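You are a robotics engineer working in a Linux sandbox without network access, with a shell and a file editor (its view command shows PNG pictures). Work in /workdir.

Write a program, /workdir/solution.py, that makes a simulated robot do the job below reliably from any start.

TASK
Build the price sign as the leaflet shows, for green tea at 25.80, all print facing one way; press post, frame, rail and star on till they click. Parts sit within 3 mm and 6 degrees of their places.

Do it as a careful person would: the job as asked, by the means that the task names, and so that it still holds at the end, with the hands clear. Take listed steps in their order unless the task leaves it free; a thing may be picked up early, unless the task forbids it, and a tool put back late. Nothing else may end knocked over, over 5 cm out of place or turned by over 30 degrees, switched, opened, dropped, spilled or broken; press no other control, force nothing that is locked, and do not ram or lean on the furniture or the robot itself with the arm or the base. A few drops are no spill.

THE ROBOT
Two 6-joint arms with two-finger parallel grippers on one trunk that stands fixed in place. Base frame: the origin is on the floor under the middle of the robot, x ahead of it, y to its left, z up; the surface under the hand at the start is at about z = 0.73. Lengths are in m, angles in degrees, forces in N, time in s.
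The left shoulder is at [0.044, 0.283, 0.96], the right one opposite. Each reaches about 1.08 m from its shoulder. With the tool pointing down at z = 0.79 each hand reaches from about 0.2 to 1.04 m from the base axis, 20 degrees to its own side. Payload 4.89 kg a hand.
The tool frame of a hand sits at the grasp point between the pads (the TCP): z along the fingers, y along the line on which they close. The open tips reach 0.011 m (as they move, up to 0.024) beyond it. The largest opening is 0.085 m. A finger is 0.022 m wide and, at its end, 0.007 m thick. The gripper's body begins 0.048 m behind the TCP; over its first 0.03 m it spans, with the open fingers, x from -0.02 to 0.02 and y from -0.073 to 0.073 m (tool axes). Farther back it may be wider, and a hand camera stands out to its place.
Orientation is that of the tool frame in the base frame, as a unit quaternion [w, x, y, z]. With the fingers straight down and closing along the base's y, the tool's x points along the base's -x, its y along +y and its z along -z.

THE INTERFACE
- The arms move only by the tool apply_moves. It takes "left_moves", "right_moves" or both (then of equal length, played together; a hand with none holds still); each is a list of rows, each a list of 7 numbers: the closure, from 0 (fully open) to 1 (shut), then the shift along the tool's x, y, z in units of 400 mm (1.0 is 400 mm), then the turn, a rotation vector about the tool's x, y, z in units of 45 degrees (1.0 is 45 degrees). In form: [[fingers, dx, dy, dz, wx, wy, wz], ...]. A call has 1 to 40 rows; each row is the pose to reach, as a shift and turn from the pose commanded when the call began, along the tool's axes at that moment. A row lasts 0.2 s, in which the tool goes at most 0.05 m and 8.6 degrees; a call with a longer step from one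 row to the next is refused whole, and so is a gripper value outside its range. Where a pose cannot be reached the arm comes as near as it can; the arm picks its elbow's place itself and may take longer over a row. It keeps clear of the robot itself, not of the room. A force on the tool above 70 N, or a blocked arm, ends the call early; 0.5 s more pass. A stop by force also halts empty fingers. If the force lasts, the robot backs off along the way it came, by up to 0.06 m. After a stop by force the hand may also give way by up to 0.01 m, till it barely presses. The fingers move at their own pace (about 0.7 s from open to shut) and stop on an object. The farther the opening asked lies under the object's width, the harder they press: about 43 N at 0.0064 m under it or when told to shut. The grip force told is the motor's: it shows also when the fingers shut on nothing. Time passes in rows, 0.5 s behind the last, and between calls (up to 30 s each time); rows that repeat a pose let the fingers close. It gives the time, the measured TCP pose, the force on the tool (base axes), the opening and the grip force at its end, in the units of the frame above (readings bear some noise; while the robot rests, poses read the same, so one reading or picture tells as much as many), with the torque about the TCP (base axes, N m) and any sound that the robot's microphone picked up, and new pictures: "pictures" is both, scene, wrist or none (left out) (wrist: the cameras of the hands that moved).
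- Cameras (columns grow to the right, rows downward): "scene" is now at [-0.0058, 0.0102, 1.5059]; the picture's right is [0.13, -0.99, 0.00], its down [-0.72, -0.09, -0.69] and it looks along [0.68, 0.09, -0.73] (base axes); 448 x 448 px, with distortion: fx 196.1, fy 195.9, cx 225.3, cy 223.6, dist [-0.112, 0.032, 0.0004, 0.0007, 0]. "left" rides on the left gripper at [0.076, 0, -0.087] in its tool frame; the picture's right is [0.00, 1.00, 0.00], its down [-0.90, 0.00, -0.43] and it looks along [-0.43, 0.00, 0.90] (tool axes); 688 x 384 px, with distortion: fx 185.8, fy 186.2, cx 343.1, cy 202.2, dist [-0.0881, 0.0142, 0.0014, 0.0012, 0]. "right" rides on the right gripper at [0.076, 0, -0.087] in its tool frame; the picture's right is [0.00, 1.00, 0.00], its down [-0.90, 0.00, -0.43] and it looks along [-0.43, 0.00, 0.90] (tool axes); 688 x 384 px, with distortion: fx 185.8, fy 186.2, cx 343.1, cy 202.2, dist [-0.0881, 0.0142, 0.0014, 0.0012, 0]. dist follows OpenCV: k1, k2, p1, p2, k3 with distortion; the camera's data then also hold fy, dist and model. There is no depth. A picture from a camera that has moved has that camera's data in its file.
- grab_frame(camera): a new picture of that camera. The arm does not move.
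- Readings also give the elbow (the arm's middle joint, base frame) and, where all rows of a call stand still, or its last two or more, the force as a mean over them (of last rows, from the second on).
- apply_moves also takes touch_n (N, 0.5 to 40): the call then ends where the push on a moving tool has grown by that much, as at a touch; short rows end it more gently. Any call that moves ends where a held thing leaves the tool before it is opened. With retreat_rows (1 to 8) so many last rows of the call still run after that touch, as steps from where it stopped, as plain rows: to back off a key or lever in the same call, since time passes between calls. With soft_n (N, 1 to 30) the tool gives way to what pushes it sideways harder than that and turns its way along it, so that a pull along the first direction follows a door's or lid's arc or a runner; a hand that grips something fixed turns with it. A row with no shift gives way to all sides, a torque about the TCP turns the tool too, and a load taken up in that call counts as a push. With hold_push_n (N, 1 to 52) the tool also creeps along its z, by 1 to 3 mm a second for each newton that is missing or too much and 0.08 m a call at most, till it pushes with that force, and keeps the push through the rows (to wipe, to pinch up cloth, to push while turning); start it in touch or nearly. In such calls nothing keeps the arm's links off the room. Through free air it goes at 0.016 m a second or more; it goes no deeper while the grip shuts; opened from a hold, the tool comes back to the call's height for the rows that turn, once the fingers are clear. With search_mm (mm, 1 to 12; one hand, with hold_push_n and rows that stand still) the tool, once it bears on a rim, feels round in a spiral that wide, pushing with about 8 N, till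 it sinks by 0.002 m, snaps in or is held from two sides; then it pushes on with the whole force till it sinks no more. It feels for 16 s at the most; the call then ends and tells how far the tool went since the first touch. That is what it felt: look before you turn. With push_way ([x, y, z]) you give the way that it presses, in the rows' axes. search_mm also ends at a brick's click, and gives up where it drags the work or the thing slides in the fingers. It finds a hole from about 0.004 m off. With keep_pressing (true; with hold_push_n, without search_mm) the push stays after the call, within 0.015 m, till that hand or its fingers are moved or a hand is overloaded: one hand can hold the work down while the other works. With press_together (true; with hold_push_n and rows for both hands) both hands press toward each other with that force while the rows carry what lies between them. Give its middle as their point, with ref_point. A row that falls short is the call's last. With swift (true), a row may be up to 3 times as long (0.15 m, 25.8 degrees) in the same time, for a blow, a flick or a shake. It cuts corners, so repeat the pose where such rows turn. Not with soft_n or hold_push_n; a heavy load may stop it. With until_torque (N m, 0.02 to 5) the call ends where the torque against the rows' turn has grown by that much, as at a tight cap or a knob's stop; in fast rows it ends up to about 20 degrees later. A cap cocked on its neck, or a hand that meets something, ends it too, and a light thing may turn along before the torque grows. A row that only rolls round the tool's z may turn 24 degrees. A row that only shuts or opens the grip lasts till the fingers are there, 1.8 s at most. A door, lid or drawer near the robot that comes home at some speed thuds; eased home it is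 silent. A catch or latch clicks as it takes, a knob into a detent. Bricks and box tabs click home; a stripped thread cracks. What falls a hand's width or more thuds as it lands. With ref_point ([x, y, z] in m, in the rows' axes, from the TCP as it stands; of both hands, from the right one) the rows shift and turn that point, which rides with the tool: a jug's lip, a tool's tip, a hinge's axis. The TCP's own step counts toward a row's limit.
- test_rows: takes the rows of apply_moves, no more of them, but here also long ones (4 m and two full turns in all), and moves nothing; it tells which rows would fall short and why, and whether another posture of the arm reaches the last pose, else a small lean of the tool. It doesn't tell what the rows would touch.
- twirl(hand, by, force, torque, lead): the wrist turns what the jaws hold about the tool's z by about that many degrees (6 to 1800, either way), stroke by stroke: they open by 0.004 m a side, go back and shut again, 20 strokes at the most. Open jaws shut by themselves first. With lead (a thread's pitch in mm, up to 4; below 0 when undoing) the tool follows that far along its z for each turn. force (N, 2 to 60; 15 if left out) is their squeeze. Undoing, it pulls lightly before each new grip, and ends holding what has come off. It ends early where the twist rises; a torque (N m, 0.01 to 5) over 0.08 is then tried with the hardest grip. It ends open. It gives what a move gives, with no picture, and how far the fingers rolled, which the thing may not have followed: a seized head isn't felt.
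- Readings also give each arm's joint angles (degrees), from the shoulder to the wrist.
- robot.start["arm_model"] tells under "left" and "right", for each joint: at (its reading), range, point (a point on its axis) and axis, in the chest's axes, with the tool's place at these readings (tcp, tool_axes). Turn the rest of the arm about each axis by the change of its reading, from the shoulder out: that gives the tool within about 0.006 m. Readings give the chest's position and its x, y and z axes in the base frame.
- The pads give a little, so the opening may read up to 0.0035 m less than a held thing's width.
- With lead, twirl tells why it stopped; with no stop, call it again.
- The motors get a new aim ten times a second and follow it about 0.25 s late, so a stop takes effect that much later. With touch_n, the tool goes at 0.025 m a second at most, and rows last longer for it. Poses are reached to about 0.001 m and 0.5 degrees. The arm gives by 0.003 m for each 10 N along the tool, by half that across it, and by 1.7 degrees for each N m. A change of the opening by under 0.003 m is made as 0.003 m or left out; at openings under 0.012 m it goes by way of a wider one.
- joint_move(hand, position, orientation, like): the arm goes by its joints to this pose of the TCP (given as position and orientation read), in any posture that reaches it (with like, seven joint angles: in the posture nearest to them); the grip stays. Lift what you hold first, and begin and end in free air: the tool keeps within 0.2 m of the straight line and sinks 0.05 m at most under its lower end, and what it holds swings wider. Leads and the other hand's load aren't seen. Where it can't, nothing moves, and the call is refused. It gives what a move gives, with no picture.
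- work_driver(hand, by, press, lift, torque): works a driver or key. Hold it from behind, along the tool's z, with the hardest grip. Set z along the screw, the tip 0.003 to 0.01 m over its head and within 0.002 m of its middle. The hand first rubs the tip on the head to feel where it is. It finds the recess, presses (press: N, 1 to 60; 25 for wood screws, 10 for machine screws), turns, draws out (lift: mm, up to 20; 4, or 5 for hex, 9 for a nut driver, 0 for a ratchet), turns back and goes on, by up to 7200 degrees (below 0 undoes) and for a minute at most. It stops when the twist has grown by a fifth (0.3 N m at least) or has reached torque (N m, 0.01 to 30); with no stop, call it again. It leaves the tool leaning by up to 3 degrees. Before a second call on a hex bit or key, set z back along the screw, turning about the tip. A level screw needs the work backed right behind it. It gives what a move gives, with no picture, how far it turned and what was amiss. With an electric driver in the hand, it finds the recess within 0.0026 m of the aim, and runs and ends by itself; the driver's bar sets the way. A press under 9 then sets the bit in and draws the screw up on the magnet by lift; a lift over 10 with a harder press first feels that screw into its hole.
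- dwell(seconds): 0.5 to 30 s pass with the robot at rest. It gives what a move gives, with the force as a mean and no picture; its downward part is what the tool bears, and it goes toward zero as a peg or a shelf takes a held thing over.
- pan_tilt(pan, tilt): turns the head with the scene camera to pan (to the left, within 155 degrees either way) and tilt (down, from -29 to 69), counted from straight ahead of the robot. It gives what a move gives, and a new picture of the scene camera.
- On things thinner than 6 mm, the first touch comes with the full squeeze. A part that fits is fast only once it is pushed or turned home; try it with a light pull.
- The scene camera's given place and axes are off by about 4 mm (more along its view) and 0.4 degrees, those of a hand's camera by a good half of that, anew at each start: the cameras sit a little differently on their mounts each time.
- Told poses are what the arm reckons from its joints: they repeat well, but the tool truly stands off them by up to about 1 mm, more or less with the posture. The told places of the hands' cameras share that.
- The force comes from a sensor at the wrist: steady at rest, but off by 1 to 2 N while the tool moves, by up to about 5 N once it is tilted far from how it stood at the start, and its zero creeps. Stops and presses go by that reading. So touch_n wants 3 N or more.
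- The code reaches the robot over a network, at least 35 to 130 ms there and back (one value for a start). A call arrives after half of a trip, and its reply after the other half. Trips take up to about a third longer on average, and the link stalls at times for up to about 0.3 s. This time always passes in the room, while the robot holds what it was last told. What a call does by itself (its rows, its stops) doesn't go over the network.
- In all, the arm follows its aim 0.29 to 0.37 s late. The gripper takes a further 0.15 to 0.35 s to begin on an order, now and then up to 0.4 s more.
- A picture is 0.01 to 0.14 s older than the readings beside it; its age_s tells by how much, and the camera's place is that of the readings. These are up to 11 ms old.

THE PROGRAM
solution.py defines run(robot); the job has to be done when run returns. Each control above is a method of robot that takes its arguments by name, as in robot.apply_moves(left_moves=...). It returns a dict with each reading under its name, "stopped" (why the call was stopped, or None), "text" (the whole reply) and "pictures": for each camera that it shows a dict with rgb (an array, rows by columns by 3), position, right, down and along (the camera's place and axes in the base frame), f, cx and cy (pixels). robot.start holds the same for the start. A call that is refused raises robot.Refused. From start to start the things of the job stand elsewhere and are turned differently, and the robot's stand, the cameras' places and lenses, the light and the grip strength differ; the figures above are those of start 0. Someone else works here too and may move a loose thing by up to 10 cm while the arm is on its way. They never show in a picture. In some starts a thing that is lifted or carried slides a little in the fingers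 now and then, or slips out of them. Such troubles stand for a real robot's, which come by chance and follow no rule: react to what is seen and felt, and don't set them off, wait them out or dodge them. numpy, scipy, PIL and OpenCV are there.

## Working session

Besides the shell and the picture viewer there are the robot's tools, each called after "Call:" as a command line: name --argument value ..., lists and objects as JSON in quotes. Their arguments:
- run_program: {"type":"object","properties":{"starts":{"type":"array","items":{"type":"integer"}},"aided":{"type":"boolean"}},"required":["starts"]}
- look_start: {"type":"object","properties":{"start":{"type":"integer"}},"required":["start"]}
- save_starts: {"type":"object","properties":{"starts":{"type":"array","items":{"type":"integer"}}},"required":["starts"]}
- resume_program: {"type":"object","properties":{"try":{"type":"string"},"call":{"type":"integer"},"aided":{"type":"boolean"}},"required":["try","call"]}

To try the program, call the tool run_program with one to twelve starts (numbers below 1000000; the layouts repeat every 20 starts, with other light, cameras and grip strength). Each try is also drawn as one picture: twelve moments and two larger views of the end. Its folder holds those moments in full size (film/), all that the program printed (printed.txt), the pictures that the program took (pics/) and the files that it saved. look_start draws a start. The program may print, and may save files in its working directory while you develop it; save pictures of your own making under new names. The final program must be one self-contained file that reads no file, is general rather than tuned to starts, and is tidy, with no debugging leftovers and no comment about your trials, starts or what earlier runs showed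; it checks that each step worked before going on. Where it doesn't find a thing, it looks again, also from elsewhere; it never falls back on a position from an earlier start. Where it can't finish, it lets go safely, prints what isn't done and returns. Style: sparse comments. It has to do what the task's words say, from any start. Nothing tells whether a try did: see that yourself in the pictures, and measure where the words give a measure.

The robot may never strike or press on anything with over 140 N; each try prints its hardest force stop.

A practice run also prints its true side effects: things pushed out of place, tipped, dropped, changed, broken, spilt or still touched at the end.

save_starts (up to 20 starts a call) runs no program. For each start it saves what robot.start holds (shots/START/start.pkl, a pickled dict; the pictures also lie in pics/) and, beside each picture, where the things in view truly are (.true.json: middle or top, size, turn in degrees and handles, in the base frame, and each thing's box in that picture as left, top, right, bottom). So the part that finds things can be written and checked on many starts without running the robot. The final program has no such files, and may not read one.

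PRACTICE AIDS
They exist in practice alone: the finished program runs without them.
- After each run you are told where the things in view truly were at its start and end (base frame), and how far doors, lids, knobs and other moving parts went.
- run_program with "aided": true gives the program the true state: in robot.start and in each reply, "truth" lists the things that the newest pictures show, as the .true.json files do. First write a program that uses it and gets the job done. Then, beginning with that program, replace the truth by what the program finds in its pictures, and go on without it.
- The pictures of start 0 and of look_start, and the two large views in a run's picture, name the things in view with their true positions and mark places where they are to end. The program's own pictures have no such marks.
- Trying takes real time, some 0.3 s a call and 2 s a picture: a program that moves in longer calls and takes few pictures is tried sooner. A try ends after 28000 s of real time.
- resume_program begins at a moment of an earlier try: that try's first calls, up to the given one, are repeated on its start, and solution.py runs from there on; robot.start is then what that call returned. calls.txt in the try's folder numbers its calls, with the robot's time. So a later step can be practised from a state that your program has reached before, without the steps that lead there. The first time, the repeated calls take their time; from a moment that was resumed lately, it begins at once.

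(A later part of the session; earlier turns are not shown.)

```bash
cd /workdir && cat src/c_vision.py
```

```text
# ---------------------------------------------------------------- pictures

def ramp(x, low, high):
    return np.clip((x - low) / (high - low), 0, 1)


def likeness(rgb, colour):
    """How much each pixel looks like the named colour, from 0 to 1."""
    r, g, b = (rgb[..., k] + 3.0 for k in range(3))
    if colour == "red":
        return ramp(g / r, 0.68, 0.5) * ramp((g - b) / r, 0.22, 0.14)
    if colour == "orange":
        return ramp(g / r, 0.74, 0.64) * ramp((g - b) / r, 0.12, 0.2)
    if colour == "pink":
        return ramp(g / r, 0.48, 0.58) * ramp(g / r, 0.86, 0.78) * ramp((g - b) / r, 0.17, 0.11)
    if colour == "yellow":
        return ramp(g / r, 0.66, 0.76) * ramp(g / r, 1.3, 1.15) * ramp(b / g, 0.66, 0.56)
    if colour == "wood":
        return ramp(g / r, 0.68, 0.75) * ramp(g / r, 1.0, 0.93) * ramp(b / g, 0.5, 0.6) * ramp(b / g, 0.88, 0.81)
    if colour == "green":
        return ramp(g / r, 1.36, 1.55)
    if colour == "table":
        return ramp(g / r, 1.06, 1.13) * ramp(g / r, 1.65, 1.5) * ramp(g / b, 1.05, 1.13)
    if colour == "metal":
        return ramp(g / r, 0.84, 0.91) * ramp(g / r, 1.22, 1.11) * ramp(b / g, 0.62, 0.72)
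    grey = ramp(g / r, 0.8, 0.88) * ramp(g / r, 1.17, 1.09) * ramp(b / g, 0.78, 0.86)
    if colour == "black":
        return np.maximum(grey * ramp(g, 180, 135), ramp(np.maximum(r, g), 45, 32))
    return grey * (ramp(g, 70, 120) if colour == "paper" else ramp(g, 35, 60))


def table_tint(rgb):
    """Gains that give the table top its usual colour and brightness, if enough of it shows."""
    small = cv2.resize(rgb.astype(np.float32), None, fx=0.125, fy=0.125, interpolation=cv2.INTER_AREA)
    top = small[likeness(small, "table") > 0.5]
    if len(top) < 0.06 * small[..., 0].size:
        return None
    return np.array([76.0, 95.0, 75.0]) / np.median(top, axis=0)


class View:
    """A picture with its camera's pose, and the boxes of the hands that hide parts of it."""

    def __init__(self, picture, T, hand=None, tool=None, hidden=None, gains=1.0):
        self.rgb = cv2.GaussianBlur((picture["rgb"] * gains).astype(np.float32), (0, 0), 0.6)
        self.f = np.array([picture["f"], picture["fy"]])
        self.centre = np.array([picture["cx"], picture["cy"]])
        self.dist = np.array(picture["dist"], float)
        self.T, self.hand, self.tool, self.hidden = T, hand, tool, hidden or Boxes()
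        self.size = np.array(self.rgb.shape[1::-1])

    def pixels(self, points):
        """Pixels of points given in the camera's frame."""
        z = np.maximum(points[..., 2], 0.005)
        x, y = points[..., 0] / z, points[..., 1] / z
        k1, k2, p1, p2, k3 = self.dist.tolist()
        rr = np.minimum(x * x + y * y, 100)
        d = 1 + rr * (k1 + rr * (k2 + rr * k3))
        return np.stack([x * d + 2 * p1 * x * y + p2 * (rr + 2 * x * x),
                         y * d + p1 * (rr + 2 * y * y) + 2 * p2 * x * y], -1) * self.f + self.centre

    def project(self, points):
        return self.pixels(apply(inv(self.T), points))

    def within(self, uv, margin=2):
        return np.all((uv > margin) & (uv < self.size - 1 - margin), axis=-1)

    def open_to(self, boxes):
        """1 where neither the hands nor these boxes cover the picture."""
        mask = np.ones(self.rgb.shape[:2], np.uint8)
        boxes = Boxes.join([self.hidden, boxes]).at(inv(self.T))
        for k in range(len(boxes.c)):
            box = boxes.pick([k])
            if box.distance(np.zeros((1, 3)))[0] < 0.005:
                continue
            points = box.skin(max(0.03, box.h.max() / 3))
            points = points[points[:, 2] > 0.3 * np.linalg.norm(points[:, :2], axis=1)]
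            if len(points) > 2:
                cv2.fillConvexPoly(mask, cv2.convexHull(self.pixels(points).round().astype(np.int32)), 0)
        return mask.astype(np.float32)


def sample(image, uv):
    flat = np.clip(uv.reshape(-1, 2), -10, 5000).astype(np.float32)
    n = len(flat)
    flat = np.concatenate([flat, np.zeros((-n % 256 or 256, 2), np.float32)]).reshape(-1, 256, 2)
    out = cv2.remap(image, flat, None, cv2.INTER_LINEAR, borderMode=cv2.BORDER_REPLICATE)
    return out.reshape(-1, *image.shape[2:])[:n].reshape(*uv.shape[:-1], *image.shape[2:])


class Edges:
    """A shape's edge points that one view shows, each with the picture's edges found across it."""

    def __init__(self, view, shape, C, others, reach):
        eye = inv(C)[:3, 3]
        towards = unit(eye - shape.p)
        f1, f2 = (shape.n1 * towards).sum(1), (shape.n2 * towards).sum(1)
        uv = view.pixels(apply(C, shape.p))
        i = np.flatnonzero((np.maximum(f1, f2) > 0.02) & view.within(uv, 4))
        proud = shape.p[i] + 0.0003 * (shape.n1[i] + shape.n2[i])
        blockers = Boxes.join([shape.boxes, Boxes.join([others, view.hidden]).at(inv(C) @ inv(view.T))])
        seen = blockers.hits(eye, proud) > 1
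        i, proud = i[seen], proud[seen]
        along = view.pixels(apply(C, shape.p[i] + 0.001 * shape.t[i])) - uv[i]
        scale = np.linalg.norm(along, axis=1)
        along = unit(along)
        n = along[:, ::-1] * [1, -1]
        n *= np.where(((view.pixels(apply(C, proud)) - uv[i]) * n).sum(1) < 0, -1, 1)[:, None]
        self.index, self.p, self.uv, self.n, self.view = i, shape.p[i], uv[i], n, view
        self.crosswise = np.abs(shape.t[i, np.ptp(shape.p, axis=0).argmax()]) < 0.7
        depth = np.linalg.norm(eye - self.p, axis=1)
        beyond = self.p + unit(np.cross(shape.t[i], towards[i])) * (depth * 2 / view.f[0])[:, None] * np.sign(
            (np.cross(shape.t[i], towards[i]) * (shape.n1[i] + shape.n2[i])).sum(1))[:, None]
        self.outline = (np.minimum(f1, f2)[i] < 0.02) & np.isinf(shape.boxes.hits(eye, beyond))
        self.weight = np.where(self.outline, 1.0, 0.5) * np.clip(scale / 0.35, 0.1, 1)
        if len(i):
            self._search(shape.tint[i], along, reach)

    def _search(self, tint, along, reach):
        steps = np.arange(-reach - 2.5, reach + 2.6, 0.5)
        line = self.uv[:, None] + steps[None, :, None] * self.n[:, None]
        rgb = sum(sample(self.view.rgb, line + k * along[:, None]) for k in (-1, 0, 1)) / 3
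        like = np.zeros(line.shape[:2])
        for colour in set(tint):
            like[tint == colour] = likeness(rgb[tint == colour], colour)
        slope = np.linalg.norm(rgb[:, 5:-3] - rgb[:, 3:-5], axis=2)
        inner, outer = like[:, 1:-9], like[:, 9:-1]
        a, b, c = slope[:, :-2], slope[:, 1:-1], slope[:, 2:]
        self.offset = steps[5:-5] + 0.25 * np.clip((a - c) / np.minimum(a - 2 * b + c, -1e-6), -1, 1)
        fits = np.where(self.outline[:, None], inner * (1 - 0.7 * outer), 0.5 * (inner + outer))
        self.strength = ((b >= a) & (b > c)) * ramp(b, 3, 16) * fits

    def residuals(self, C):
        return ((self.view.pixels(apply(C, self.p)) - self.uv) * self.n).sum(1)

    def match(self, now, sigma):
        """For each point the likeliest edge's offset and its weight."""
        w = self.strength * np.exp(-0.5 * ((self.offset - now[:, None]) / sigma) ** 2)
        k = w.argmax(1)
        rows = np.arange(len(k))
        return self.offset[rows, k], w[rows, k]

    def quality(self, C):
        """The share of the outline that the picture bears out, its ends counted apart; nan if little of it shows."""
        base = self.outline * self.weight
        if base.sum() < 4:
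            return np.nan
        w = self.match(self.residuals(C), 0.9)[1]
        whole = (base * w).sum() / base.sum()
        return min(whole, 1.3 * ((base * w)[self.crosswise].sum() + whole) / (base[self.crosswise].sum() + 1))


def adjust(items, spread, others=None, reach=8.0, start=None):
    """Fits parameters with this prior spread. Items: (view, shape, parameters -> shape's pose in the camera).
    Gives the parameters and each item's quality."""
    spread = np.array(spread, float)
    x = np.zeros(len(spread)) if start is None else start
    for sigmas in (np.geomspace(reach / 1.5, 1.5, 6), (1.5, 1.2, 1.0, 0.8, 0.7, 0.7)):
        sets = []
        for view, shape, f in items:
            rest = [s.boxes.at(v.T @ g(x)) for v, s, g in items if v is view and s is not shape]
            sets.append((Edges(view, shape, f(x), Boxes.join(rest + [others or Boxes()]), np.ceil(2 * sigmas[0])), f))
        shown = [(e, f) for e, f in sets if len(e.p)]
        if not shown:
            break
        J = np.concatenate([np.stack([(e.residuals(f(x + d)) - e.residuals(f(x))) / 1e-5
                                      for d in 1e-5 * np.eye(len(x))], 1) for e, f in shown])
        base = np.concatenate([e.weight / max(e.weight.sum() / 40, 1) for e, _ in shown])
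        for sigma in sigmas:
            now = [e.residuals(f(x)) for e, f in shown]
            goal, w = (np.concatenate(a) for a in zip(*(e.match(r, sigma) for (e, _), r in zip(shown, now))))
            W = base * w / (1.5 * sigma) ** 2
            H = J.T @ (J * W[:, None]) + np.diag(spread ** -2.0)
            x = x + np.linalg.solve(H, J.T @ (W * (goal - np.concatenate(now))) - x / spread ** 2)
    return x, np.array([e.quality(f(x)) for e, f in sets])


def leeway(*spread):
    """A spread in mm and degrees as one in m and radians."""
    return np.r_[np.array(spread[:3]) * MM, np.radians(spread[3:])]


def mean(qualities):
    shown = qualities[~np.isnan(qualities)]
    return shown.mean() if len(shown) else 0.0


def fit(shape, T, views, spread, others=None, reach=8.0):
    """Moves a shape from about T to where the views show it. The spread is in base axes."""
    pivot = pose(apply(T, shape.p.mean(0)))
    rest = inv(pivot) @ T
    x, quality = adjust([(v, shape, lambda x, C=inv(v.T) @ pivot: C @ twist(x) @ rest) for v in views],
                        spread, others, reach)
    return pivot @ twist(x) @ rest, quality


def spaced(points, n):
    """Picks n points that lie far apart."""
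    chosen = [int(np.linalg.norm(points - points.mean(0), axis=1).argmin())]
    gap = np.full(len(points), np.inf)
    for _ in range(min(n, len(points)) - 1):
        gap = np.minimum(gap, np.linalg.norm(points - points[chosen[-1]], axis=1))
        chosen.append(int(gap.argmax()))
    return points[chosen]


def probes(thing, stance):
    """Points that have each of a thing's colours, and points round it that have not: (colour, points, weight)."""
    out = []
    solid = thing.solid.at(stance)
    for colour, weight in thing.colours.items():
        own = thing.shape.boxes.pick(thing.shape.colours == colour) if len(thing.colours) > 1 else thing.solid
        own = own.at(stance)
        inside = Boxes(own.c, np.maximum(own.h - 0.004, 1e-4), own.R).skin(0.005)
        rest = thing.shape.boxes.pick(thing.shape.colours != colour).at(stance)
        if len(thing.colours) > 1 and len(rest.c):
            inside = inside[rest.distance(inside + [0, 0, 0.012]) > 0.004]
        around = own.grown(0.014).skin(0.008)
        column = around[:, None] + np.arange(0, 0.16, 0.008)[:, None] * [0, 0, 1]
        free = (solid if len(thing.colours) == 1 else own).distance(column.reshape(-1, 3))
        around = around[(free.reshape(len(around), -1).min(1) > 0.011) & (around[:, 2] > 0)]
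        out += [(colour, spaced(inside, 30), weight), (colour, spaced(around, 30), -0.7 * weight)]
    return out


class Survey:
    """Colours in the space over a patch of the table, as several views agree on them."""

    STEP = 0.004

    def __init__(self, views, area, table, known=None):
        self.views, self.table = views, table
        self.x, self.y = (np.arange(a - 0.16, b + 0.16, self.STEP) for a, b in area)
        self.masks = [v.open_to(known or Boxes()) for v in views]
        self.maps, self.levels = {}, {}

    def level(self, colour, k):
        if colour not in self.maps:
            self.maps[colour] = [np.dstack([likeness(v.rgb, colour) * m, m]).astype(np.float32)
                                 for v, m in zip(self.views, self.masks)]
        if (colour, k) not in self.levels:
            points = np.stack(np.meshgrid(self.x, self.y, [TABLE + k * self.STEP], indexing="ij"), -1)[:, :, 0]
            total = sum(cv2.remap(m, v.project(points).astype(np.float32), None, cv2.INTER_LINEAR)
                        for v, m in zip(self.views, self.maps[colour]))
            self.levels[colour, k] = total[..., 0] / (total[..., 1] + 0.3)
        return self.levels[colour, k]

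    def candidates(self, thing, stances, headings, count):
        """The likeliest poses of a thing, as (score, pose)."""
        pad = int(0.16 / self.STEP)
        nx, ny = len(self.x) - 2 * pad, len(self.y) - 2 * pad
        size = np.linalg.norm(thing.skin - thing.skin.mean(0), axis=1).max()
        found = []
        for stance in stances:
            groups = probes(thing, stance)
            for yaw in np.arange(*headings, 4.0 if size > 0.08 else 10.0):
                score = np.zeros((nx, ny), np.float32)
                for colour, points, weight in groups:
                    cells = np.round(apply(turn("z", yaw), points) / self.STEP).astype(int)
                    cells = cells[np.abs(cells[:, :2]).max(1) <= pad]
                    total = np.zeros_like(score)
                    for i, j, k in cells:
                        total += self.level(colour, k)[pad + i:pad + i + nx, pad + j:pad + j + ny]
                    score += total * (weight / max(len(cells), 1))
                extent = apply(turn("z", yaw) @ stance, thing.skin)
                on_x, on_y = ((a[pad:-pad] + e.min() > low - 0.03) & (a[pad:-pad] + e.max() < high + 0.03)
                              for a, e, (low, high) in zip((self.x, self.y), extent.T, self.table))
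                score[~np.outer(on_x, on_y)] = -1
                for _ in range(2):
                    i, j = np.unravel_index(score.argmax(), score.shape)
                    place = shift(self.x[pad + i], self.y[pad + j], TABLE)
                    found.append((float(score[i, j]), place @ turn("z", yaw) @ stance))
                    score[max(i - 8, 0):i + 9, max(j - 8, 0):j + 9] = -1
        best = []
        for score, T in sorted(found, key=lambda f: -f[0]):
            if all(d > 0.02 or a > 17 for d, a in (apart(T, B) for _, B in best)):
                best.append((score, T))
                if len(best) == count:
                    break
        return best
```

```bash
cd /workdir && cat src/d_arm.py src/e_rig.py
```

```text
# ---------------------------------------------------------------- arms and hands

OPEN = 0.085
MOUNT = mm(76, 0, -87) @ turn("y", -25.5) @ turn("z", 90)


def tip(width):
    """How far the finger tips reach beyond the TCP."""
    return min(np.sqrt(0.0571 ** 2 - (width / 2 - 0.005) ** 2) - 0.032, 0.0243)


def hand_boxes(width, camera=True):
    w, t = width / 2 / MM, tip(width) / MM
    finger = [(-11, 11, w, w + 7.5, t - 38, t), (-11, 11, w + 1, w + 12.5, t - 45, t - 6),
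              (-14, 14, w + 1, min(w + 31, 73), t - 57, t - 42), (-19, 19, w - 1, min(w + 45, 73), -48, t - 55)]
    rows = finger + [(r[0], r[1], -r[2], -r[3], r[4], r[5]) for r in finger]
    side = 66 + w / 6
    rows += [(-20, 20, -side, side, -98, -48), (-38, 38, -40, 40, -200, -98), (-58, -34, -18, 18, -126, -83)]
    if camera:
        rows += [(62, 99, -20, 20, -120, -84), (30, 66, -6, 6, -130, -105)]
    return Boxes.spans(rows)


class Arm:
    """Closed-form kinematics, elbow up. A posture: base, shoulder, elbow, wrist pitch, wrist yaw, roll (radians)."""

    def __init__(self, model, chest, side):
        p = np.array(model["point"]) + chest
        self.side, self.base = side, p[0]
        across = unit(np.array(model["axis"][1]))
        self.upper, self.fore = (np.linalg.norm(np.cross(p[b] - p[a], across)) for a, b in ((1, 3), (3, 4)))
        self.offset = abs((p[5] - p[0]) @ across)
        self.wrist = abs((p[6] - p[5]) @ model["axis"][5])
        self.hand = abs((np.array(model["tcp"]) + chest - p[5]) @ model["axis"][6])

    def _plane(self, turned):
        c, s = np.cos(turned), np.sin(turned)
        return np.array([c, -self.side * s, 0]), np.array([-s, -self.side * c, 0])

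    def solve(self, T, bend=14.0):
        """The posture for a tool pose, or None if it is out of easy reach."""
        x, z = T[:3, 0], T[:3, 2]
        w = T[:3, 3] - self.hand * z - self.base
        radius = np.hypot(w[0], w[1])
        if radius < 0.25:
            return None
        turned = np.arctan2(-self.side * w[1], w[0]) - np.arcsin(self.offset / radius)
        ahead, inward = self._plane(turned)
        yaw = np.arccos(np.clip(z @ inward, -1, 1))
        pitch = np.arctan2(z @ ahead, -z[2])
        u, h = w @ ahead - self.wrist * np.cos(pitch), w[2] - self.wrist * np.sin(pitch)
        c = (u * u + h * h - self.upper ** 2 - self.fore ** 2) / (2 * self.upper * self.fore)
        if not np.cos(np.radians(150)) < c < np.cos(np.radians(bend)):
            return None
        elbow = np.arccos(c)
        shoulder = np.arctan2(u, h) - np.arctan2(self.fore * np.sin(elbow), self.upper + self.fore * c)
        back = -np.cos(pitch) * ahead - [0, 0, np.sin(pitch)]
        roll = self.side * np.arctan2(np.cross(x, back) @ z, x @ back)
        degrees = np.degrees([turned, yaw - np.pi / 2, shoulder + elbow + pitch, roll])
        slack = 14.0 - bend
        if np.any(np.abs(degrees - [0, 0, 115, 0]) > np.array([100, 72, 100, 168]) + min(slack, 6)):
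            return None
        return np.array([turned, shoulder, elbow, pitch, yaw, roll])

    def attitude(self, q):
        ahead, inward = self._plane(q[0])
        back = -np.cos(q[3]) * ahead - [0, 0, np.sin(q[3])]
        z = np.cos(q[4]) * inward + np.sin(q[4]) * (np.sin(q[3]) * ahead - [0, 0, np.cos(q[3])])
        x = np.cos(q[5]) * back + self.side * np.sin(q[5]) * np.cross(back, z)
        return np.c_[x, np.cross(z, x), z]

    def links(self, q):
        """Balls that cover the arm up to the hand: centres and radii."""
        ahead, inward = self._plane(q[0])
        along = lambda a: np.sin(a) * ahead + [0, 0, np.cos(a)]
        elbow = self.base + self.upper * along(q[1])
        first = elbow + self.fore * along(q[1] + q[2])
        second = first + self.offset * inward
        forward, z = along(np.pi / 2 - q[3]), self.attitude(q)[:, 2]
        third = second + self.wrist * forward
        runs = [(self.base + 0.138 * inward, elbow + 0.138 * inward, 8, 0.07), (elbow, first, 9, 0.055),
                (first - 0.01 * inward, second, 4, 0.048), (second - 0.02 * forward, third, 4, 0.048),
                (third - 0.02 * z, third + 0.08 * z, 4, 0.048)]
        return (np.concatenate([np.linspace(a, b, n) for a, b, n, _ in runs]),
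                np.concatenate([np.full(n, r) for _, _, n, r in runs]))


# ---------------------------------------------------------------- moving and looking

class Trouble(Exception):
    """A step did not work; it may be tried again."""


class Dropped(Trouble):
    """What a hand held has left it."""


def aimed(target, distance, yaw, pitch):
    """The tool pose whose camera looks at a point: toward this heading, raised by pitch from straight down."""
    T = turn("z", yaw) @ turn("y", 25.5 - pitch) @ DOWN
    return pose(np.array(target) - apply(T @ MOUNT, (0, 0, distance)), T[:3, :3])


def raised(T, by):
    return shift(z=by) @ T


def between(A, B, step, angle):
    """Poses on the straight way from A to B, ending with B."""
    v = untwist(inv(A) @ B)
    n = int(max(np.linalg.norm(v[:3]) / step, np.degrees(np.linalg.norm(v[3:])) / angle)) + 1
    return [A @ twist(v * (k + 1) / n) for k in range(n)]


class Rig:
    """The two arms with their cameras, and what is known of the things round them."""

    def __init__(self, robot):
        self.robot = robot
        start = robot.start
        chest = np.array(start["chest position"])
        self.arms = {h: Arm(start["arm_model"][h], chest, SIDE[h]) for h in HANDS}
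        self.tool, self.width, self.force = {}, {}, {}
        self.read(start)
        self.closure = {h: float(np.clip(1 - self.width[h] / OPEN, 0, 1)) for h in HANDS}
        self.mount = {h: MOUNT for h in HANDS}
        self.bias = {h: [] for h in HANDS}
        self.tints = {}
        self.held = {h: None for h in HANDS}
        self.poses = {}
        self.room = Boxes([(0.6, 0, TABLE - 0.05)], [(0.5, 0.7, 0.05)])
        self.heard = []

    def read(self, reply):
        for h in HANDS:
            if h + "_position" in reply:
                w, x, y, z = reply[h + "_orientation"]
                self.tool[h] = pose(reply[h + "_position"], Rotation.from_quat([x, y, z, w]).as_matrix())
                self.width[h] = reply[h + "_width"]
                self.force[h] = np.array(reply[h + "_contact_force"])
        self.reply = reply

    # ---- what is where

    def hand_at(self, hand):
        return hand_boxes(self.width[hand]).at(self.tool[hand])

    def carried(self, hand):
        name, grip = self.held[hand]
        return self.tool[hand] @ inv(grip)

    def standing(self, skip=(), exact=False):
        """The boxes of all things that no hand holds."""
        skip = set(skip) | {held[0] for held in self.held.values() if held}
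        return Boxes.join((THINGS[n].shape.boxes if exact else THINGS[n].solid).at(T)
                          for n, T in self.poses.items() if n not in skip)

    def posture(self, hand):
        return self.arms[hand].solve(self.tool[hand], bend=0.0)

    def gauge(self, hand, width=None, skip=(), load=None, other=True):
        """A function that gives the clearance (m) of the hand, its load and its arm at a tool pose."""
        load = load or self.held[hand]
        skip = tuple(skip) + ((load[0],) if load else ())
        points = hand_boxes(self.width[hand] if width is None else width).skin(0.009)
        if load:
            points = np.concatenate([points, apply(inv(load[1]), THINGS[load[0]].skin)])
        solids, balls = [self.room, self.standing(skip)], None
        if other:
            other = OTHER[hand]
            solids.append(self.hand_at(other))
            if self.held[other] and self.held[other][0] not in skip:
                solids.append(THINGS[self.held[other][0]].solid.at(self.carried(other)))
            q = self.posture(other)
            balls = None if q is None else self.arms[other].links(q)
        solids = Boxes.join(solids)

        def clearance(T, bend=14.0):
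            q = self.arms[hand].solve(T, bend)
            if q is None:
                return -1.0
            centres, radii = self.arms[hand].links(q)
            p = apply(T, points)
            gap = min(solids.near(T[:3, 3], 0.27).distance(p).min(), (solids.distance(centres) - radii).min())
            if balls:
                mine, size = np.concatenate([centres, p[::7]]), np.r_[radii, np.zeros(len(p[::7]))]
                gap = min(gap, (np.linalg.norm(mine[:, None] - balls[0], axis=2) - size[:, None] - balls[1]).min() - 0.01)
            return gap

        return clearance

    # ---- moving

    def follow(self, hand, path, **options):
        """Runs the tool through these poses. Returns why it stopped, if it did."""
        while path:
            rows, base = [], inv(self.tool[hand])
            for T in path[:40]:
                v = untwist(base @ T)
                if np.linalg.norm(v[3:]) > 2.6:
                    break
                rows.append([self.closure[hand]] + (v / np.repeat([0.4, np.pi / 4], 3)).tolist())
            path = path[len(rows):]
            self.read(self.robot.apply_moves(**{hand + "_moves": rows}, **options))
            self.heard.append(str(self.reply.get("heard") or ""))
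            self.check_hold(hand)
            if self.reply["stopped"]:
                return self.reply["stopped"]
        return None

    def check_hold(self, hand):
        if self.held[hand] and self.width[hand] < 0.0015:
            name = self.held[hand][0]
            self.poses[name] = self.carried(hand)
            self.held[hand] = None
            raise Dropped(f"the {name} has left the {hand} hand")

    def line(self, hand, T, step=0.03, **options):
        return self.follow(hand, between(self.tool[hand], T, step, 6.0), **options)

    def settle(self, hand, T):
        """Takes out what is left between the tool and T."""
        for _ in range(3):
            distance, angle = apart(self.tool[hand], T)
            if distance < 0.0003 and angle < 0.15:
                break
            self.line(hand, T)

    def fingers(self, hand, width):
        closure = float(np.clip(1 - width / OPEN, 0, 1))
        if closure != self.closure[hand]:
            self.closure[hand] = closure
            self.follow(hand, [self.tool[hand]])

    def route(self, hand, goal, margin=0.02):
        """A clear way to the goal: straight if it can be, else up, across and down."""
        arm, start = self.arms[hand], self.tool[hand]
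        q0, q1 = self.posture(hand), arm.solve(goal)
        if q1 is None:
            return None
        clearance = self.gauge(hand)
        step = 0.03 if self.held[hand] else 0.042
        first, last = (min(clearance(T, 2.0) - 0.002, 0.008) for T in (start, goal))
        if last < 0:
            return None

        def lifted(T, z, inward):
            T = raised(T, max(z - T[2, 3], 0))
            for _ in range(30):
                if arm.solve(T) is not None and inward <= 0:
                    break
                T[:2, 3] += 0.01 * unit(np.array([0.45, 0.3 * arm.side]) - T[:2, 3])
                inward -= 0.01
            return T

        def across(A, B):
            if q0 is None:
                return between(A, B, step, 7.0)
            qa, qb = arm.solve(A, 2.0), arm.solve(B, 2.0)
            if qa is None or qb is None:
                return [B]
            swept = np.abs(qb - qa)[[0, 3, 4, 5]]
            n = int(max(np.linalg.norm(B[:3, 3] - A[:3, 3]) / step, np.degrees(np.linalg.norm(swept)) / 6.5)) + 1
            while True:
                path = [A] + [pose(A[:3, 3] + (B - A)[:3, 3] * s, arm.attitude(qa + (qb - qa) * s))
                              for s in np.arange(1, n + 1) / n]
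                if max(apart(a, b)[1] for a, b in zip(path, path[1:])) < 7.8:
                    return path[1:]
                n += 2

        def passes(path, need):
            dense = [T for a, b in zip(path, path[1:]) for T in between(a, b, 0.022, 10)]
            return all(clearance(T, 2.0) > need(T) for T in dense[::3] + dense[1::3] + dense[2::3])

        def need(T):
            away = [np.linalg.norm(T[:3, 3] - E[:3, 3]) + np.radians(apart(T, E)[1]) * 0.1 for E in (start, goal)]
            return min(margin, first + 0.15 * away[0], last + 0.15 * away[1])

        path = across(start, goal)
        if passes([start] + path, need):
            return path
        for inward in (0.0, 0.1):
            for z in np.arange(min(start[2, 3], goal[2, 3]) + 0.03, 1.25, 0.03):
                A, B = lifted(start, z, inward), lifted(goal, z, inward)
                up, down = between(start, A, step, 7.0), between(B, goal, step, 7.0)
                path = across(A, B)
                if (passes([A] + path, need) and passes([start] + up, lambda T: first)
                        and passes([B] + down, lambda T: last)):
                    return up * int(apart(start, A)[0] > 0.002) + path + down * int(apart(B, goal)[0] > 0.002)
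        return None

    def travel(self, hand, goal):
        if np.all(np.array(apart(self.tool[hand], goal)) < (0.001, 0.5)):
            return
        path = self.route(hand, goal)
        other = OTHER[hand]
        if path is None and not self.held[other]:
            self.park(other)
            path = self.route(hand, goal)
        if path is None:
            raise Trouble(f"no clear way for the {hand} hand")
        stopped = self.follow(hand, path)
        if stopped or apart(self.tool[hand], goal)[0] > 0.01:
            raise Trouble(f"the {hand} hand did not get there: {stopped}")

    def park(self, hand):
        goal = shift(0.4, 0.4 * SIDE[hand], 1.08) @ DOWN
        if apart(self.tool[hand], goal)[0] > 0.02:
            self.follow(hand, self.route(hand, goal) or [])

    # ---- looking

    def look(self, camera):
        picture = self.robot.grab_frame(camera=camera)["pictures"][camera]
        return self.view(camera, picture)

    def view(self, camera, picture):
        u, _, vt = np.linalg.svd(np.array([picture["right"], picture["down"], picture["along"]]).T)
        T, tool = pose(picture["position"], u @ vt), None
        if camera in HANDS:
            tool = T @ inv(MOUNT)
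            self.bias[camera].append(self.tool[camera][:3, 3] - tool[:3, 3])
            tool[:3, 3] += np.median(self.bias[camera], axis=0)
            T = tool @ self.mount[camera]
        tints = self.tints.setdefault(camera, [])
        tint = table_tint(picture["rgb"])
        if tint is not None:
            tints.append(tint)
        hidden = Boxes.join(self.hand_at(h) for h in HANDS)
        return View(picture, T, camera, tool, hidden, np.median(tints, axis=0) if tints else 1.0)

    def vantage(self, hand, target, distance, yaws, pitch, other=False):
        """The clear tool pose that looks at the target from the first of these headings that has one."""
        clearance = self.gauge(hand, OPEN, other=other)
        for extra in (0.0, 0.03, 0.06, 0.1):
            for yaw in yaws:
                T = aimed(target, distance + extra, yaw, pitch)
                if clearance(T) > 0.015:
                    return T
        return None
```

```bash
cd /workdir && cat src/f_bench.py
```

```text
# ---------------------------------------------------------------- finding the things

GLYPHS = {"0": "00000ff03ff83efc3c7c3c3c3c3c3c3c3c3c3c3c3c3c3c3c3c3c3c3c3c7c3e7c3ffc1ff807e00000",
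          "2": "03c01ff03ff83ffc7c7c7c7c7c7c387c007c00f800f001e003c007800f001f003f003ffc3ffc3ffc",
          "3": "03c01ff83ffc3f7c3e3c003c007c01fc01f801f8007c003c3c3c3c3c3c7c3e7c1ff80ff000000000",
          "5": "1ff83ffc3ffc3e003c003e003ff03ff83efc1c7c003c003c003c3c3c3c3c3e3c3ffc1ff80ff00000",
          "6": "00000ff01ff83ef83c7c3c383c003c003fe03ff83ffc3cfc3c7c3c3c3c3c3c3c3e7c1ff81ff003c0",
          "8": "00000ff81ff83f7c3e3c3c3c3c7c1efc1ff81ff83f7c3e3c3c3c3c3c3c3c3c7c3efc1ff80ff00000",
          "9": "01801ff03ff83ef83c7c7c7c7c7c7c7c7e7c3ffc3ffc0ffc007c007c3c7c3c783ff83ff00fe00000"}
SEEN = 0.3


def digit_scores(view, T):
    """How well the front of a tile at T matches each digit."""
    x, z = np.meshgrid((np.arange(48) - 23.5) * 0.75, 34.5 - (np.arange(50) - 24.5))
    rgb = sample(view.rgb, view.project(apply(T, np.stack([x, np.full_like(x, -3), z], -1) * MM))) + 3
    ink = ramp(rgb[..., 1] / rgb[..., 0], 0.85, 0.2).astype(np.float32)
    scores = []
    for code in GLYPHS.values():
        bits = np.unpackbits(np.frombuffer(bytes.fromhex(code), np.uint8)).reshape(20, 16)
        glyph = cv2.GaussianBlur(np.kron(bits, np.ones((2, 2))).astype(np.float32), (0, 0), 1.0)
        scores.append(cv2.matchTemplate(ink, glyph, cv2.TM_CCOEFF_NORMED).max())
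    return np.array(scores)


def arrow_contrast(views, T, others):
    """How much brighter the place of the foot's arrow is than the plate opposite."""
    points = apply(T, np.array([(0, -42, 8.6), (0, 42, 8.6)]) * MM)
    total = 0.0
    for v in views:
        uv = v.project(points)
        if v.within(uv).all() and (Boxes.join([others, v.hidden]).hits(v.T[:3, 3], points) > 1).all():
            total -= np.diff(sample(v.rgb, uv).mean(1))[0]
    return total


class Bench(Rig):
    """Finds the things on the table and keeps track of them."""

    def measure_table(self):
        x, y = np.arange(0.1, 1.3, 0.005), np.arange(-0.9, 1.0, 0.005)
        points = np.stack(np.meshgrid(x, y, [TABLE], indexing="ij"), -1)[:, :, 0]
        scene = self.look("scene")
        top = likeness(sample(scene.rgb, scene.project(points)), "table") > 0.5
        top = cv2.morphologyEx(top.astype(np.uint8), cv2.MORPH_OPEN, np.ones((5, 5)))
        rows, columns = np.flatnonzero(top.sum(1) > 50), np.flatnonzero(top.sum(0) > 30)
        if not len(rows) or not len(columns):
            raise Trouble("the table is not in view")
        self.area = np.array([x[rows[[0, -1]]], y[columns[[0, -1]]]])
        near, far, right, left = self.area.ravel() / MM
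        self.room = Boxes.spans([(near - 10, far, right, left, 600, TABLE / MM), (far + 10, far + 300, -900, 900, 0, 2000),
                                 (0, far, left + 10, left + 300, 0, 2000), (near, far, right - 90, right - 400, 0, 1100)])

    def overview(self, again=0):
        """Pictures of the whole table from both hands."""
        near, middle = self.area[0, 0], self.area[1].mean()
        views = []
        for hand in HANDS:
            s = SIDE[hand]
            for x, y, z, yaw, pitch in ((0.13, 0.22, 1.06, 0, 42), (0.33, 0.3, 1.14, 0, 18), (0.4, 0.22, 1.14, -80, 15)):
                for back in np.arange(0, 0.2, 0.02):
                    eye = (near + x - back, middle + s * (y - 0.08 * again), z)
                    T = aimed(eye, 0, s * (yaw + 25 * again), pitch)
                    if self.arms[hand].solve(T) is not None:
                        views += self.glance(hand, T)
                        break
            self.park(hand)
        return views

    def reaches(self, hand, T):
        try:
            if T is not None:
                self.travel(hand, T)
        except Trouble:
            return False
        return T is not None

    def glance(self, hand, T):
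        """A list of the one picture taken from T; empty if the hand cannot get there."""
        return [self.look(hand)] if self.reaches(hand, T) else []

    def search(self, name, views, area=None):
        """Looks for a thing in these pictures and notes its pose."""
        thing = THINGS[name]
        area = self.area if area is None else area
        known = self.standing([name])
        found = []
        for score, T in Survey(views, area, self.area, known).candidates(thing, thing.stances, thing.headings, 4):
            T, quality = fit(thing.shape, T, views, leeway(8, 8, 3, 2, 2, 5), known)
            found.append((score + mean(quality), T))
        score, T = max(found, key=lambda f: f[0])
        self.scores = np.round([f[0] for f in found], 2)
        if name == "foot" and arrow_contrast(views, T, Boxes.join([known, thing.solid.pick([1]).at(T)])) < 0:
            T = T @ turn("z", 180)
        if score > thing.least:
            self.poses[name] = T
        return score > thing.least

    def survey(self):
        for hand in HANDS:
            self.park(hand)
        self.measure_table()
        missing = ["leaflet", "frame", "full rack", "card rack", "rail", "foot", "card", "star", "star rack", "post",
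                   "frame rest"]
        views = []
        for again in range(3):
            views += self.overview(again)
            missing = [name for name in missing if not self.search(name, views)]
            if not missing:
                break
        return missing

    def middle(self, name):
        return apply(self.poses[name], THINGS[name].skin.mean(0))

    def refit(self, name, views, spread=leeway(5, 5, 3, 2, 2, 4)):
        """Sharpens a thing's pose; False if a picture does not show it where it was."""
        T, quality = fit(THINGS[name].shape, self.poses[name], views, spread, self.standing([name], True), 10.0)
        if mean(quality) < SEEN or np.any(quality < 0.6 * SEEN):
            return False
        self.poses[name] = T
        return True

    def calibrate(self, hand):
        """Finds how the camera sits on its hand, from pictures of the foot taken all round."""
        s, centre = SIDE[hand], self.middle("foot")
        views = []
        for yaws, pitch in (((-90, -70), 55), ((-150, -130), 30), ((0, -20), 45), ((80, 60, 40), 25)):
            views += self.glance(hand, self.vantage(hand, centre, 0.2, s * np.array(yaws), pitch))
        foot, shape = self.poses["foot"], THINGS["foot"].shape
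        items = [(v, shape, lambda x, v=v: inv(v.tool @ MOUNT @ twist(x[6:])) @ foot @ twist(x[:6])) for v in views]
        x, quality = adjust(items, np.r_[leeway(5, 5, 0.05, 0.02, 0.02, 3), leeway(2, 2, 3, 0.25, 0.25, 0.25)],
                            self.standing(["foot"], True), 12.0)
        if len(views) < 3 or not np.all(quality > SEEN):
            return False
        self.mount[hand], self.poses["foot"] = MOUNT @ twist(x[6:]), foot @ twist(x[:6])
        return True

    def read_tiles(self, hand):
        """Tells the tiles in their rack apart by their print."""
        rack = self.poses["full rack"]
        yaw = heading(rack) + 90
        views = []
        for x in (-70, 70):
            target = apply(rack @ mm(x, 30, 80), (0, 0, 0))
            views += self.glance(hand, self.vantage(hand, target, 0.2, (yaw, yaw + 15, yaw - 15), 50))
        if not views or not self.refit("full rack", views):
            return False
        rack = self.poses["full rack"]
        places = [rack @ mm(x, y, z) for x, y, z, mark in RACK_SLOTS if mark is None]
        scores = np.array([np.max([digit_scores(v, T) for v in views], axis=0) for T in places])
        slots, digits = linear_sum_assignment(-scores)
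        if scores[slots, digits].min() < 0.6:
            return False
        self.poses["tile rack"] = self.poses.pop("full rack")
        self.poses.update({list(GLYPHS)[d]: places[s] for s, d in zip(slots, digits)})
        self.poses.update({mark: rack @ mm(x, y, z) for x, y, z, mark in RACK_SLOTS if mark})
        return True
```

```bash
cd /workdir && cat src/g_job.py src/z_main.py
```

```text
# ---------------------------------------------------------------- the job

class Grip:
    """A way to hold a part: the tool's pose in the part's frame, and the width between the pads."""

    def __init__(self, tips, width, tilt=0, flip=0, cost=0.0, axes=np.eye(4), final=True):
        self.width, self.final = width * MM, final
        self.T = mm(*tips) @ axes @ turn("y", tilt) @ DOWN @ turn("z", 180 * flip) @ shift(z=-tip(self.width))
        self.cost = cost


def make_grips():
    def family(tips, width, tilts=(0, 12, -12, 24, -24), cost=0.0, **more):
        x, y, z = tips
        return [Grip((x, y, z + 11 * abs(np.sin(np.radians(t)))), width, t, flip, cost + abs(t) / 20, **more)
                for t in tilts for flip in (0, 1)]

    grips = {"foot": family((0, 0, 16), 30.7) + family((0, 0, 16), 30.7, axes=turn("z", 90)),
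             "post": [Grip((8 - 11 * np.cos(np.radians(t)), 0, 52), 20, -t, flip, abs(t - 45) / 20 + 0.3 * (1 - flip))
                      for t in (45, 35, 55, 65) for flip in (0, 1)],
             "frame": family((0, 14, 68), 15.2),
             "card": family((0, 0, 38), 4),
             "rail": family((0, 0, 4), 23),
             "star": family((0, 0, 36), 6)}
    grips["post"] += [Grip((7 - 11 * abs(np.cos(np.radians(t))), 0, z), 20, -t, flip, abs(t - 90) / 20 + abs(z - 40) / 30,
                           final=False) for t in (90, 70, 110) for z in (40, 20, 60) for flip in (0, 1)]
    for mark in PRICE:
        grips[mark] = [g for x in (0, 8, -8) if mark != "." or x == 0
                       for g in family((x, 0, 40), 6, (0, 10, -10), abs(x) / 20)]
    return grips


class Step:
    """Where a part goes on the first of its guides, how deep it goes in, and whether it clicks."""

    def __init__(self, name, guides, place, depth, clicks=False, turns=(0,)):
        self.name, self.guides, self.depth, self.clicks = name, guides, depth * MM, clicks
        self.places = [place @ turn("z", a) for a in turns]


def make_steps():
    tiles = [Step(mark, ["frame"], mm(x, -16, 24), 18.5) for mark, x in zip(PRICE, (TILE_EDGES[1:] + TILE_EDGES[:-1]) / 2)]
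    return [Step("post", ["foot"], mm(z=12), 21, True, (0, 90, 180, 270)),
            Step("frame", ["foot", "post"], mm(z=72), 16, True),
            *sorted(tiles, key=lambda step: step.name != "."),
            Step("card", ["frame"], mm(0, 14, 87.5), 58.5),
            Step("rail", ["frame"], mm(0, 14, 134), 12, True, (0, 180)),
            Step("star", ["frame", "rail"], mm(0, 14, 149.7), 11.5, True)]


GRIPS, STEPS = make_grips(), make_steps()
BACK_OFF = 0.05


class Job(Bench):

    def __init__(self, robot):
        super().__init__(robot)
        self.built = ["foot"]

    # ---- planning

    def opening(self, hand, name, grip, T):
        """The opening with which the hand can close in on a part at T, or None."""
        goal = T @ grip.T
        if self.arms[hand].solve(goal) is None or self.gauge(hand, grip.width, [name], other=False)(goal) < 0.0005:
            return None
        for spare in (0.02, 0.011):
            width = grip.width + spare
            if THINGS[name].solid.distance(apply(grip.T, hand_boxes(width).skin(0.006))).min() < 0.003:
                continue
            clearance = self.gauge(hand, width, [name], other=False)
            if all(clearance(goal @ shift(z=-d)) > 0.001 + d / 12 for d in (0.0, 0.015, 0.03, BACK_OFF)):
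                return width
        return None

    def fits_in(self, hand, name, grip, T, rise):
        """Whether the hand can lower a part to T from this far above and let go of it."""
        clearance = self.gauge(hand, grip.width + 0.008, [name], other=False)
        goal = T @ grip.T
        return (all(clearance(raised(goal, d)) > 0.001 for d in np.linspace(0, rise, 4))
                and clearance(goal @ shift(z=-BACK_OFF)) > 0.001)

    def strain(self, hand, T):
        q = self.arms[hand].solve(T)
        if q is None:
            return np.inf
        return -SIDE[hand] * T[1, 3] * 2 + 0.15 * abs(q[5]) + 0.4 * abs(q[4] - np.pi / 2) + max(0.7 - q[2], 0)

    def plan(self, name, T, targets, rise, final=True):
        """The easiest hand, grip and target for taking a part from T straight to one of the targets."""
        options = [(g.cost + self.strain(h, T @ g.T) + self.strain(h, P @ g.T), h, g, k)
                   for h in HANDS for g in GRIPS[name] if g.final or not final for k, P in enumerate(targets)]
        for cost, hand, grip, k in sorted(options, key=lambda o: o[0]):
            if (np.isfinite(cost) and self.arms[hand].solve(raised(T @ grip.T, 0.04)) is not None
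                    and self.fits_in(hand, name, grip, targets[k], rise) and self.opening(hand, name, grip, T)):
                return hand, grip, k
        return None

    # ---- taking

    def close_up(self, name, hand):
        """Looks at a part from near by, from its front if it can."""
        centre = self.middle(name)
        outward = np.degrees(np.arctan2(centre[1] - 0.4 * SIDE[hand], centre[0]))
        back = self.poses[name][:3, 1]
        facing = outward + wrap(2 * (np.degrees(np.arctan2(back[1], back[0])) - outward)) / 2 * (abs(back[2]) < 0.7)
        yaws = sorted(facing + np.arange(-60, 61, 20), key=lambda a: abs(a - facing) + 0.7 * abs(a - outward))
        distance = 0.17 + 0.5 * np.ptp(THINGS[name].skin, axis=0).max() / 2
        views = self.glance(hand, self.vantage(hand, centre, distance, yaws, 38))
        if not self.refit(name, views):
            raise Trouble(f"the {name} is not where it was")
        return views

    def take(self, name, hand, grip, views):
        width = self.opening(hand, name, grip, self.poses[name])
        self.fingers(hand, width)
        self.travel(hand, self.poses[name] @ grip.T @ shift(z=-BACK_OFF))
        if not self.refit(name, views + [self.look(hand)], leeway(2, 2, 2, 1.5, 1.5, 2)):
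            raise Trouble(f"the {name} is not where it was")
        goal = self.poses[name] @ grip.T
        self.line(hand, goal @ shift(z=-BACK_OFF + 0.01))
        self.line(hand, goal, 0.005, touch_n=6)
        if apart(self.tool[hand], goal)[0] < 0.003:
            self.fingers(hand, 0.0)
            if -0.004 < self.width[hand] - grip.width < 0.003:
                self.held[hand] = (name, inv(self.poses[name]) @ self.tool[hand])
                self.line(hand, raised(self.tool[hand], 0.035), 0.01)
                return
            self.fingers(hand, width)
        self.line(hand, goal @ shift(z=-BACK_OFF))
        raise Trouble(f"the grip on the {name} missed")

    def let_go(self, hand):
        name = self.held[hand][0]
        self.poses[name] = self.carried(hand)
        self.held[hand] = None
        self.fingers(hand, self.width[hand] + 0.009)
        self.line(hand, self.tool[hand] @ shift(z=-BACK_OFF), 0.015)

    # ---- the foot

    def site(self):
        """A free place for the sign, where both hands reach it and see its two faces."""
        others = self.standing(["foot"])
        room = Boxes.spans([(-130, 130, -75, 75, 20, 100)]).skin(0.02)
        places = [shift(x, y, TABLE) @ turn("z", 180) for x in np.arange(max(self.area[0, 0] + 0.13, 0.38), 0.6, 0.01)
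                  for y in np.arange(-0.1, 0.16, 0.01)]
        return max(places, key=lambda T: min(others.distance(apply(T, room)).min(), 0.07)
                   - 0.1 * abs(T[1, 3] - 0.02) - 0.1 * abs(T[0, 3] - 0.45))

    def move_over(self, name, hand, grip, target):
        """Takes a part and sets it down elsewhere on the table."""
        self.fingers(hand, OPEN)
        self.take(name, hand, grip, self.close_up(name, hand))
        self.travel(hand, raised(target @ self.held[hand][1], 0.03))
        self.line(hand, raised(self.tool[hand], -0.022), 0.01)
        self.line(hand, raised(self.tool[hand], -0.016), 0.003, touch_n=6)
        self.let_go(hand)
        self.poses[name] = target

    def set_foot(self):
        site = self.site()
        hand, grip, _ = self.plan("foot", self.poses["foot"], [site], 0.04)
        self.move_over("foot", hand, grip, site)

    def free_spots(self, name):
        """Poses on open parts of the table for a thing that keeps its present side up, the nearest first."""
        thing, T = THINGS[name], self.poses[name]
        stance = min(thing.stances, key=lambda S: np.linalg.norm(S[2, :3] - T[2, :3]) + S[2, 3])
        stance = shift(*-apply(stance, thing.skin.mean(0))[:2]) @ stance
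        spots = np.stack(np.meshgrid(np.arange(max(self.area[0, 0] + 0.12, 0.36), 0.76, 0.02),
                                     np.arange(-0.36, 0.37, 0.02), [TABLE + 0.02]), -1).reshape(-1, 3)
        radius = np.ptp(thing.skin, axis=0).max() / 2
        room = np.minimum(self.standing([name]).distance(spots) - radius, 0.07)
        cost = np.linalg.norm(spots - self.middle(name), axis=1) * 0.1 - room
        chosen = []
        for spot in spots[np.argsort(cost)]:
            if len(chosen) < 5 and all(np.linalg.norm(spot - other) > 0.07 for other in chosen):
                chosen.append(spot)
        return [shift(x, y, TABLE) @ turn("z", yaw) @ stance for x, y, _ in chosen for yaw in (180, 90, -90, 135, -135, 0)]

    def restage(self, name, serves):
        """Lays a part where it can be taken better."""
        for spot in self.free_spots(name):
            plan = serves(spot) and self.plan(name, self.poses[name], [spot], 0.03, final=False)
            if plan:
                return self.move_over(name, plan[0], plan[1], spot)
        raise Trouble(f"no way to take the {name}")

    # ---- fitting a part

    def witness(self, hand, name, centre):
        """Puts the free hand where its camera sees the sign from its own side."""
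        s = SIDE[hand]
        self.fingers(hand, OPEN)
        across = wrap(2 * (heading(self.poses["foot"]) + 90 + 90 * s)) / 2 - 90 * s
        yaws = across + s * np.array([0, 20, -20, 40, 60])
        for pitch in (60, 45):
            if self.reaches(hand, self.vantage(hand, centre, 0.25, yaws, pitch, other=True)):
                return
        raise Trouble(f"no view of the {name}")

    def align(self, step, hand):
        """Measures the held part and the sign together, with both hands' cameras."""
        own, other = self.look(hand), self.look(OTHER[hand])
        tool, grip = self.tool[hand], self.held[hand][1]
        pivot = pose(self.middle(step.guides[0]))
        pads = shift(z=tip(self.width[hand]) - 0.008)
        moved = lambda x: pivot @ twist(x[:6]) @ inv(pivot)
        slid = lambda x: pads @ twist(x[6:12]) @ inv(pads) @ inv(grip)
        items = []
        for view, camera in ((own, lambda x: inv(own.T)), (other, lambda x: inv(other.T @ twist(x[12:])))):
            items.append((view, THINGS[step.name].shape, lambda x, c=camera: c(x) @ tool @ slid(x)))
            items += [(view, THINGS[n].shape, lambda x, c=camera, T=self.poses[n]: c(x) @ moved(x) @ T) for n in step.guides]
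        level = 0.2 if step.guides[0] == "foot" else 0.7
        spread = np.r_[leeway(3, 3, 1.5, level, level, 2), leeway(4, 0.7, 4, 0.7, 3, 0.7), leeway(1, 1, 2, 0.15, 0.15, 0.15)]
        x, quality = adjust(items, spread, self.standing(step.guides, True), 10.0)
        quality = quality.reshape(2, -1)
        if not np.nanmax(np.r_[quality[1, 1:], 0]) > SEEN:
            raise Trouble("the sign is not where it was")
        for name in self.built:
            self.poses[name] = moved(x) @ self.poses[name]
        self.held[hand] = (step.name, inv(slid(x)))

    def clicked(self):
        return any("snap" in sound or "click" in sound for sound in self.heard)

    def push(self, hand, force, rows):
        self.follow(hand, [self.tool[hand]] * rows, hold_push_n=force, push_way=(-self.tool[hand][2, :3]).tolist())

    def insert(self, step, hand, place):
        seat = lambda: self.poses[step.guides[0]] @ place
        above = lambda height: raised(seat() @ self.held[hand][1], height)
        self.travel(hand, above(step.depth + 0.02))
        self.witness(OTHER[hand], step.name, apply(self.carried(hand), THINGS[step.name].skin.mean(0)) - [0, 0, 0.01])
        self.align(step, hand)
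        for _ in range(3):
            self.line(hand, above(step.depth + 0.006), 0.01)
            before = above(0)
            self.align(step, hand)
            self.note("hover", step, hand, above(step.depth + 0.006))
            if np.all(np.array(apart(before, above(0))) < (0.002, 1.5)):
                break
        self.settle(hand, above(step.depth + 0.004))
        self.heard.clear()
        self.line(hand, above(-0.004), 0.003, touch_n=6)
        self.note("touch", step, hand, above(0))
        for force in (15, 22, 32, 42, 50):
            if step.clicks and not self.clicked() and (force < 25 or step.name != "post"):
                self.push(hand, force, 4)
                self.note("pushed %d" % force, step, hand, above(0))
        self.let_go(hand)
        self.poses[step.name] = self.poses[step.guides[0]] @ step.places[0]
        self.built.append(step.name)
        if step.name == "post" and not self.clicked():
            self.fingers(hand, 0.0)
            top = self.poses["post"] @ mm(z=75) @ DOWN @ shift(z=-tip(0))
            top = min((top @ turn("z", a) for a in (0, 90, 180, 270)), key=lambda T: self.strain(hand, T))
            self.travel(hand, raised(top, 0.02))
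            self.line(hand, raised(top, -0.003), 0.003, touch_n=6)
            self.note("top touch", step, hand, top)
            for force in (25, 35, 45, 52):
                if not self.clicked():
                    self.push(hand, force, 4)
                    self.note("top %d" % force, step, hand, top)
            self.line(hand, raised(top, 0.04))
        self.look(OTHER[hand])

    def find_again(self, name):
        centre = self.middle(name)
        hand = "left" if centre[1] > 0 else "right"
        self.park(OTHER[hand])
        self.fingers(hand, OPEN)
        outward = np.degrees(np.arctan2(centre[1] - 0.4 * SIDE[hand], centre[0]))
        views = []
        for yaw, pitch in ((0, 40), (60, 25), (-60, 25)):
            views += self.glance(hand, self.vantage(hand, [*centre[:2], TABLE + 0.03], 0.32,
                                                    outward + yaw * np.array([1, 0.7, 0.4]), pitch))
        if not (THINGS[name].stances and self.search(name, views, centre[:2, None] + [-0.15, 0.15])):
            raise Trouble(f"the {name} is lost")

    def mount_part(self, step):
        for attempt in range(3):
            try:
                targets = [self.poses[step.guides[0]] @ place for place in step.places]
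                direct = lambda T: self.plan(step.name, T, targets, step.depth + 0.02)
                plan = direct(self.poses[step.name])
                if not plan:
                    self.restage(step.name, direct)
                    plan = direct(self.poses[step.name])
                hand, grip, k = plan
                self.fingers(hand, OPEN)
                self.take(step.name, hand, grip, self.close_up(step.name, hand))
                return self.insert(step, hand, step.places[k])
            except Trouble:
                if any(self.held.values()):
                    raise
                self.find_again(step.name)


def run(robot):
    job = Job(robot)
    if not job.poses:
        print(job.survey())
        job.set_foot()
        for hand in HANDS:
            job.calibrate(hand)
            job.park(hand)
        job.read_tiles("right")
    for step in STEPS:
        if step.name not in job.built:
            job.mount_part(step)
    for hand in HANDS:
        job.park(hand)
```

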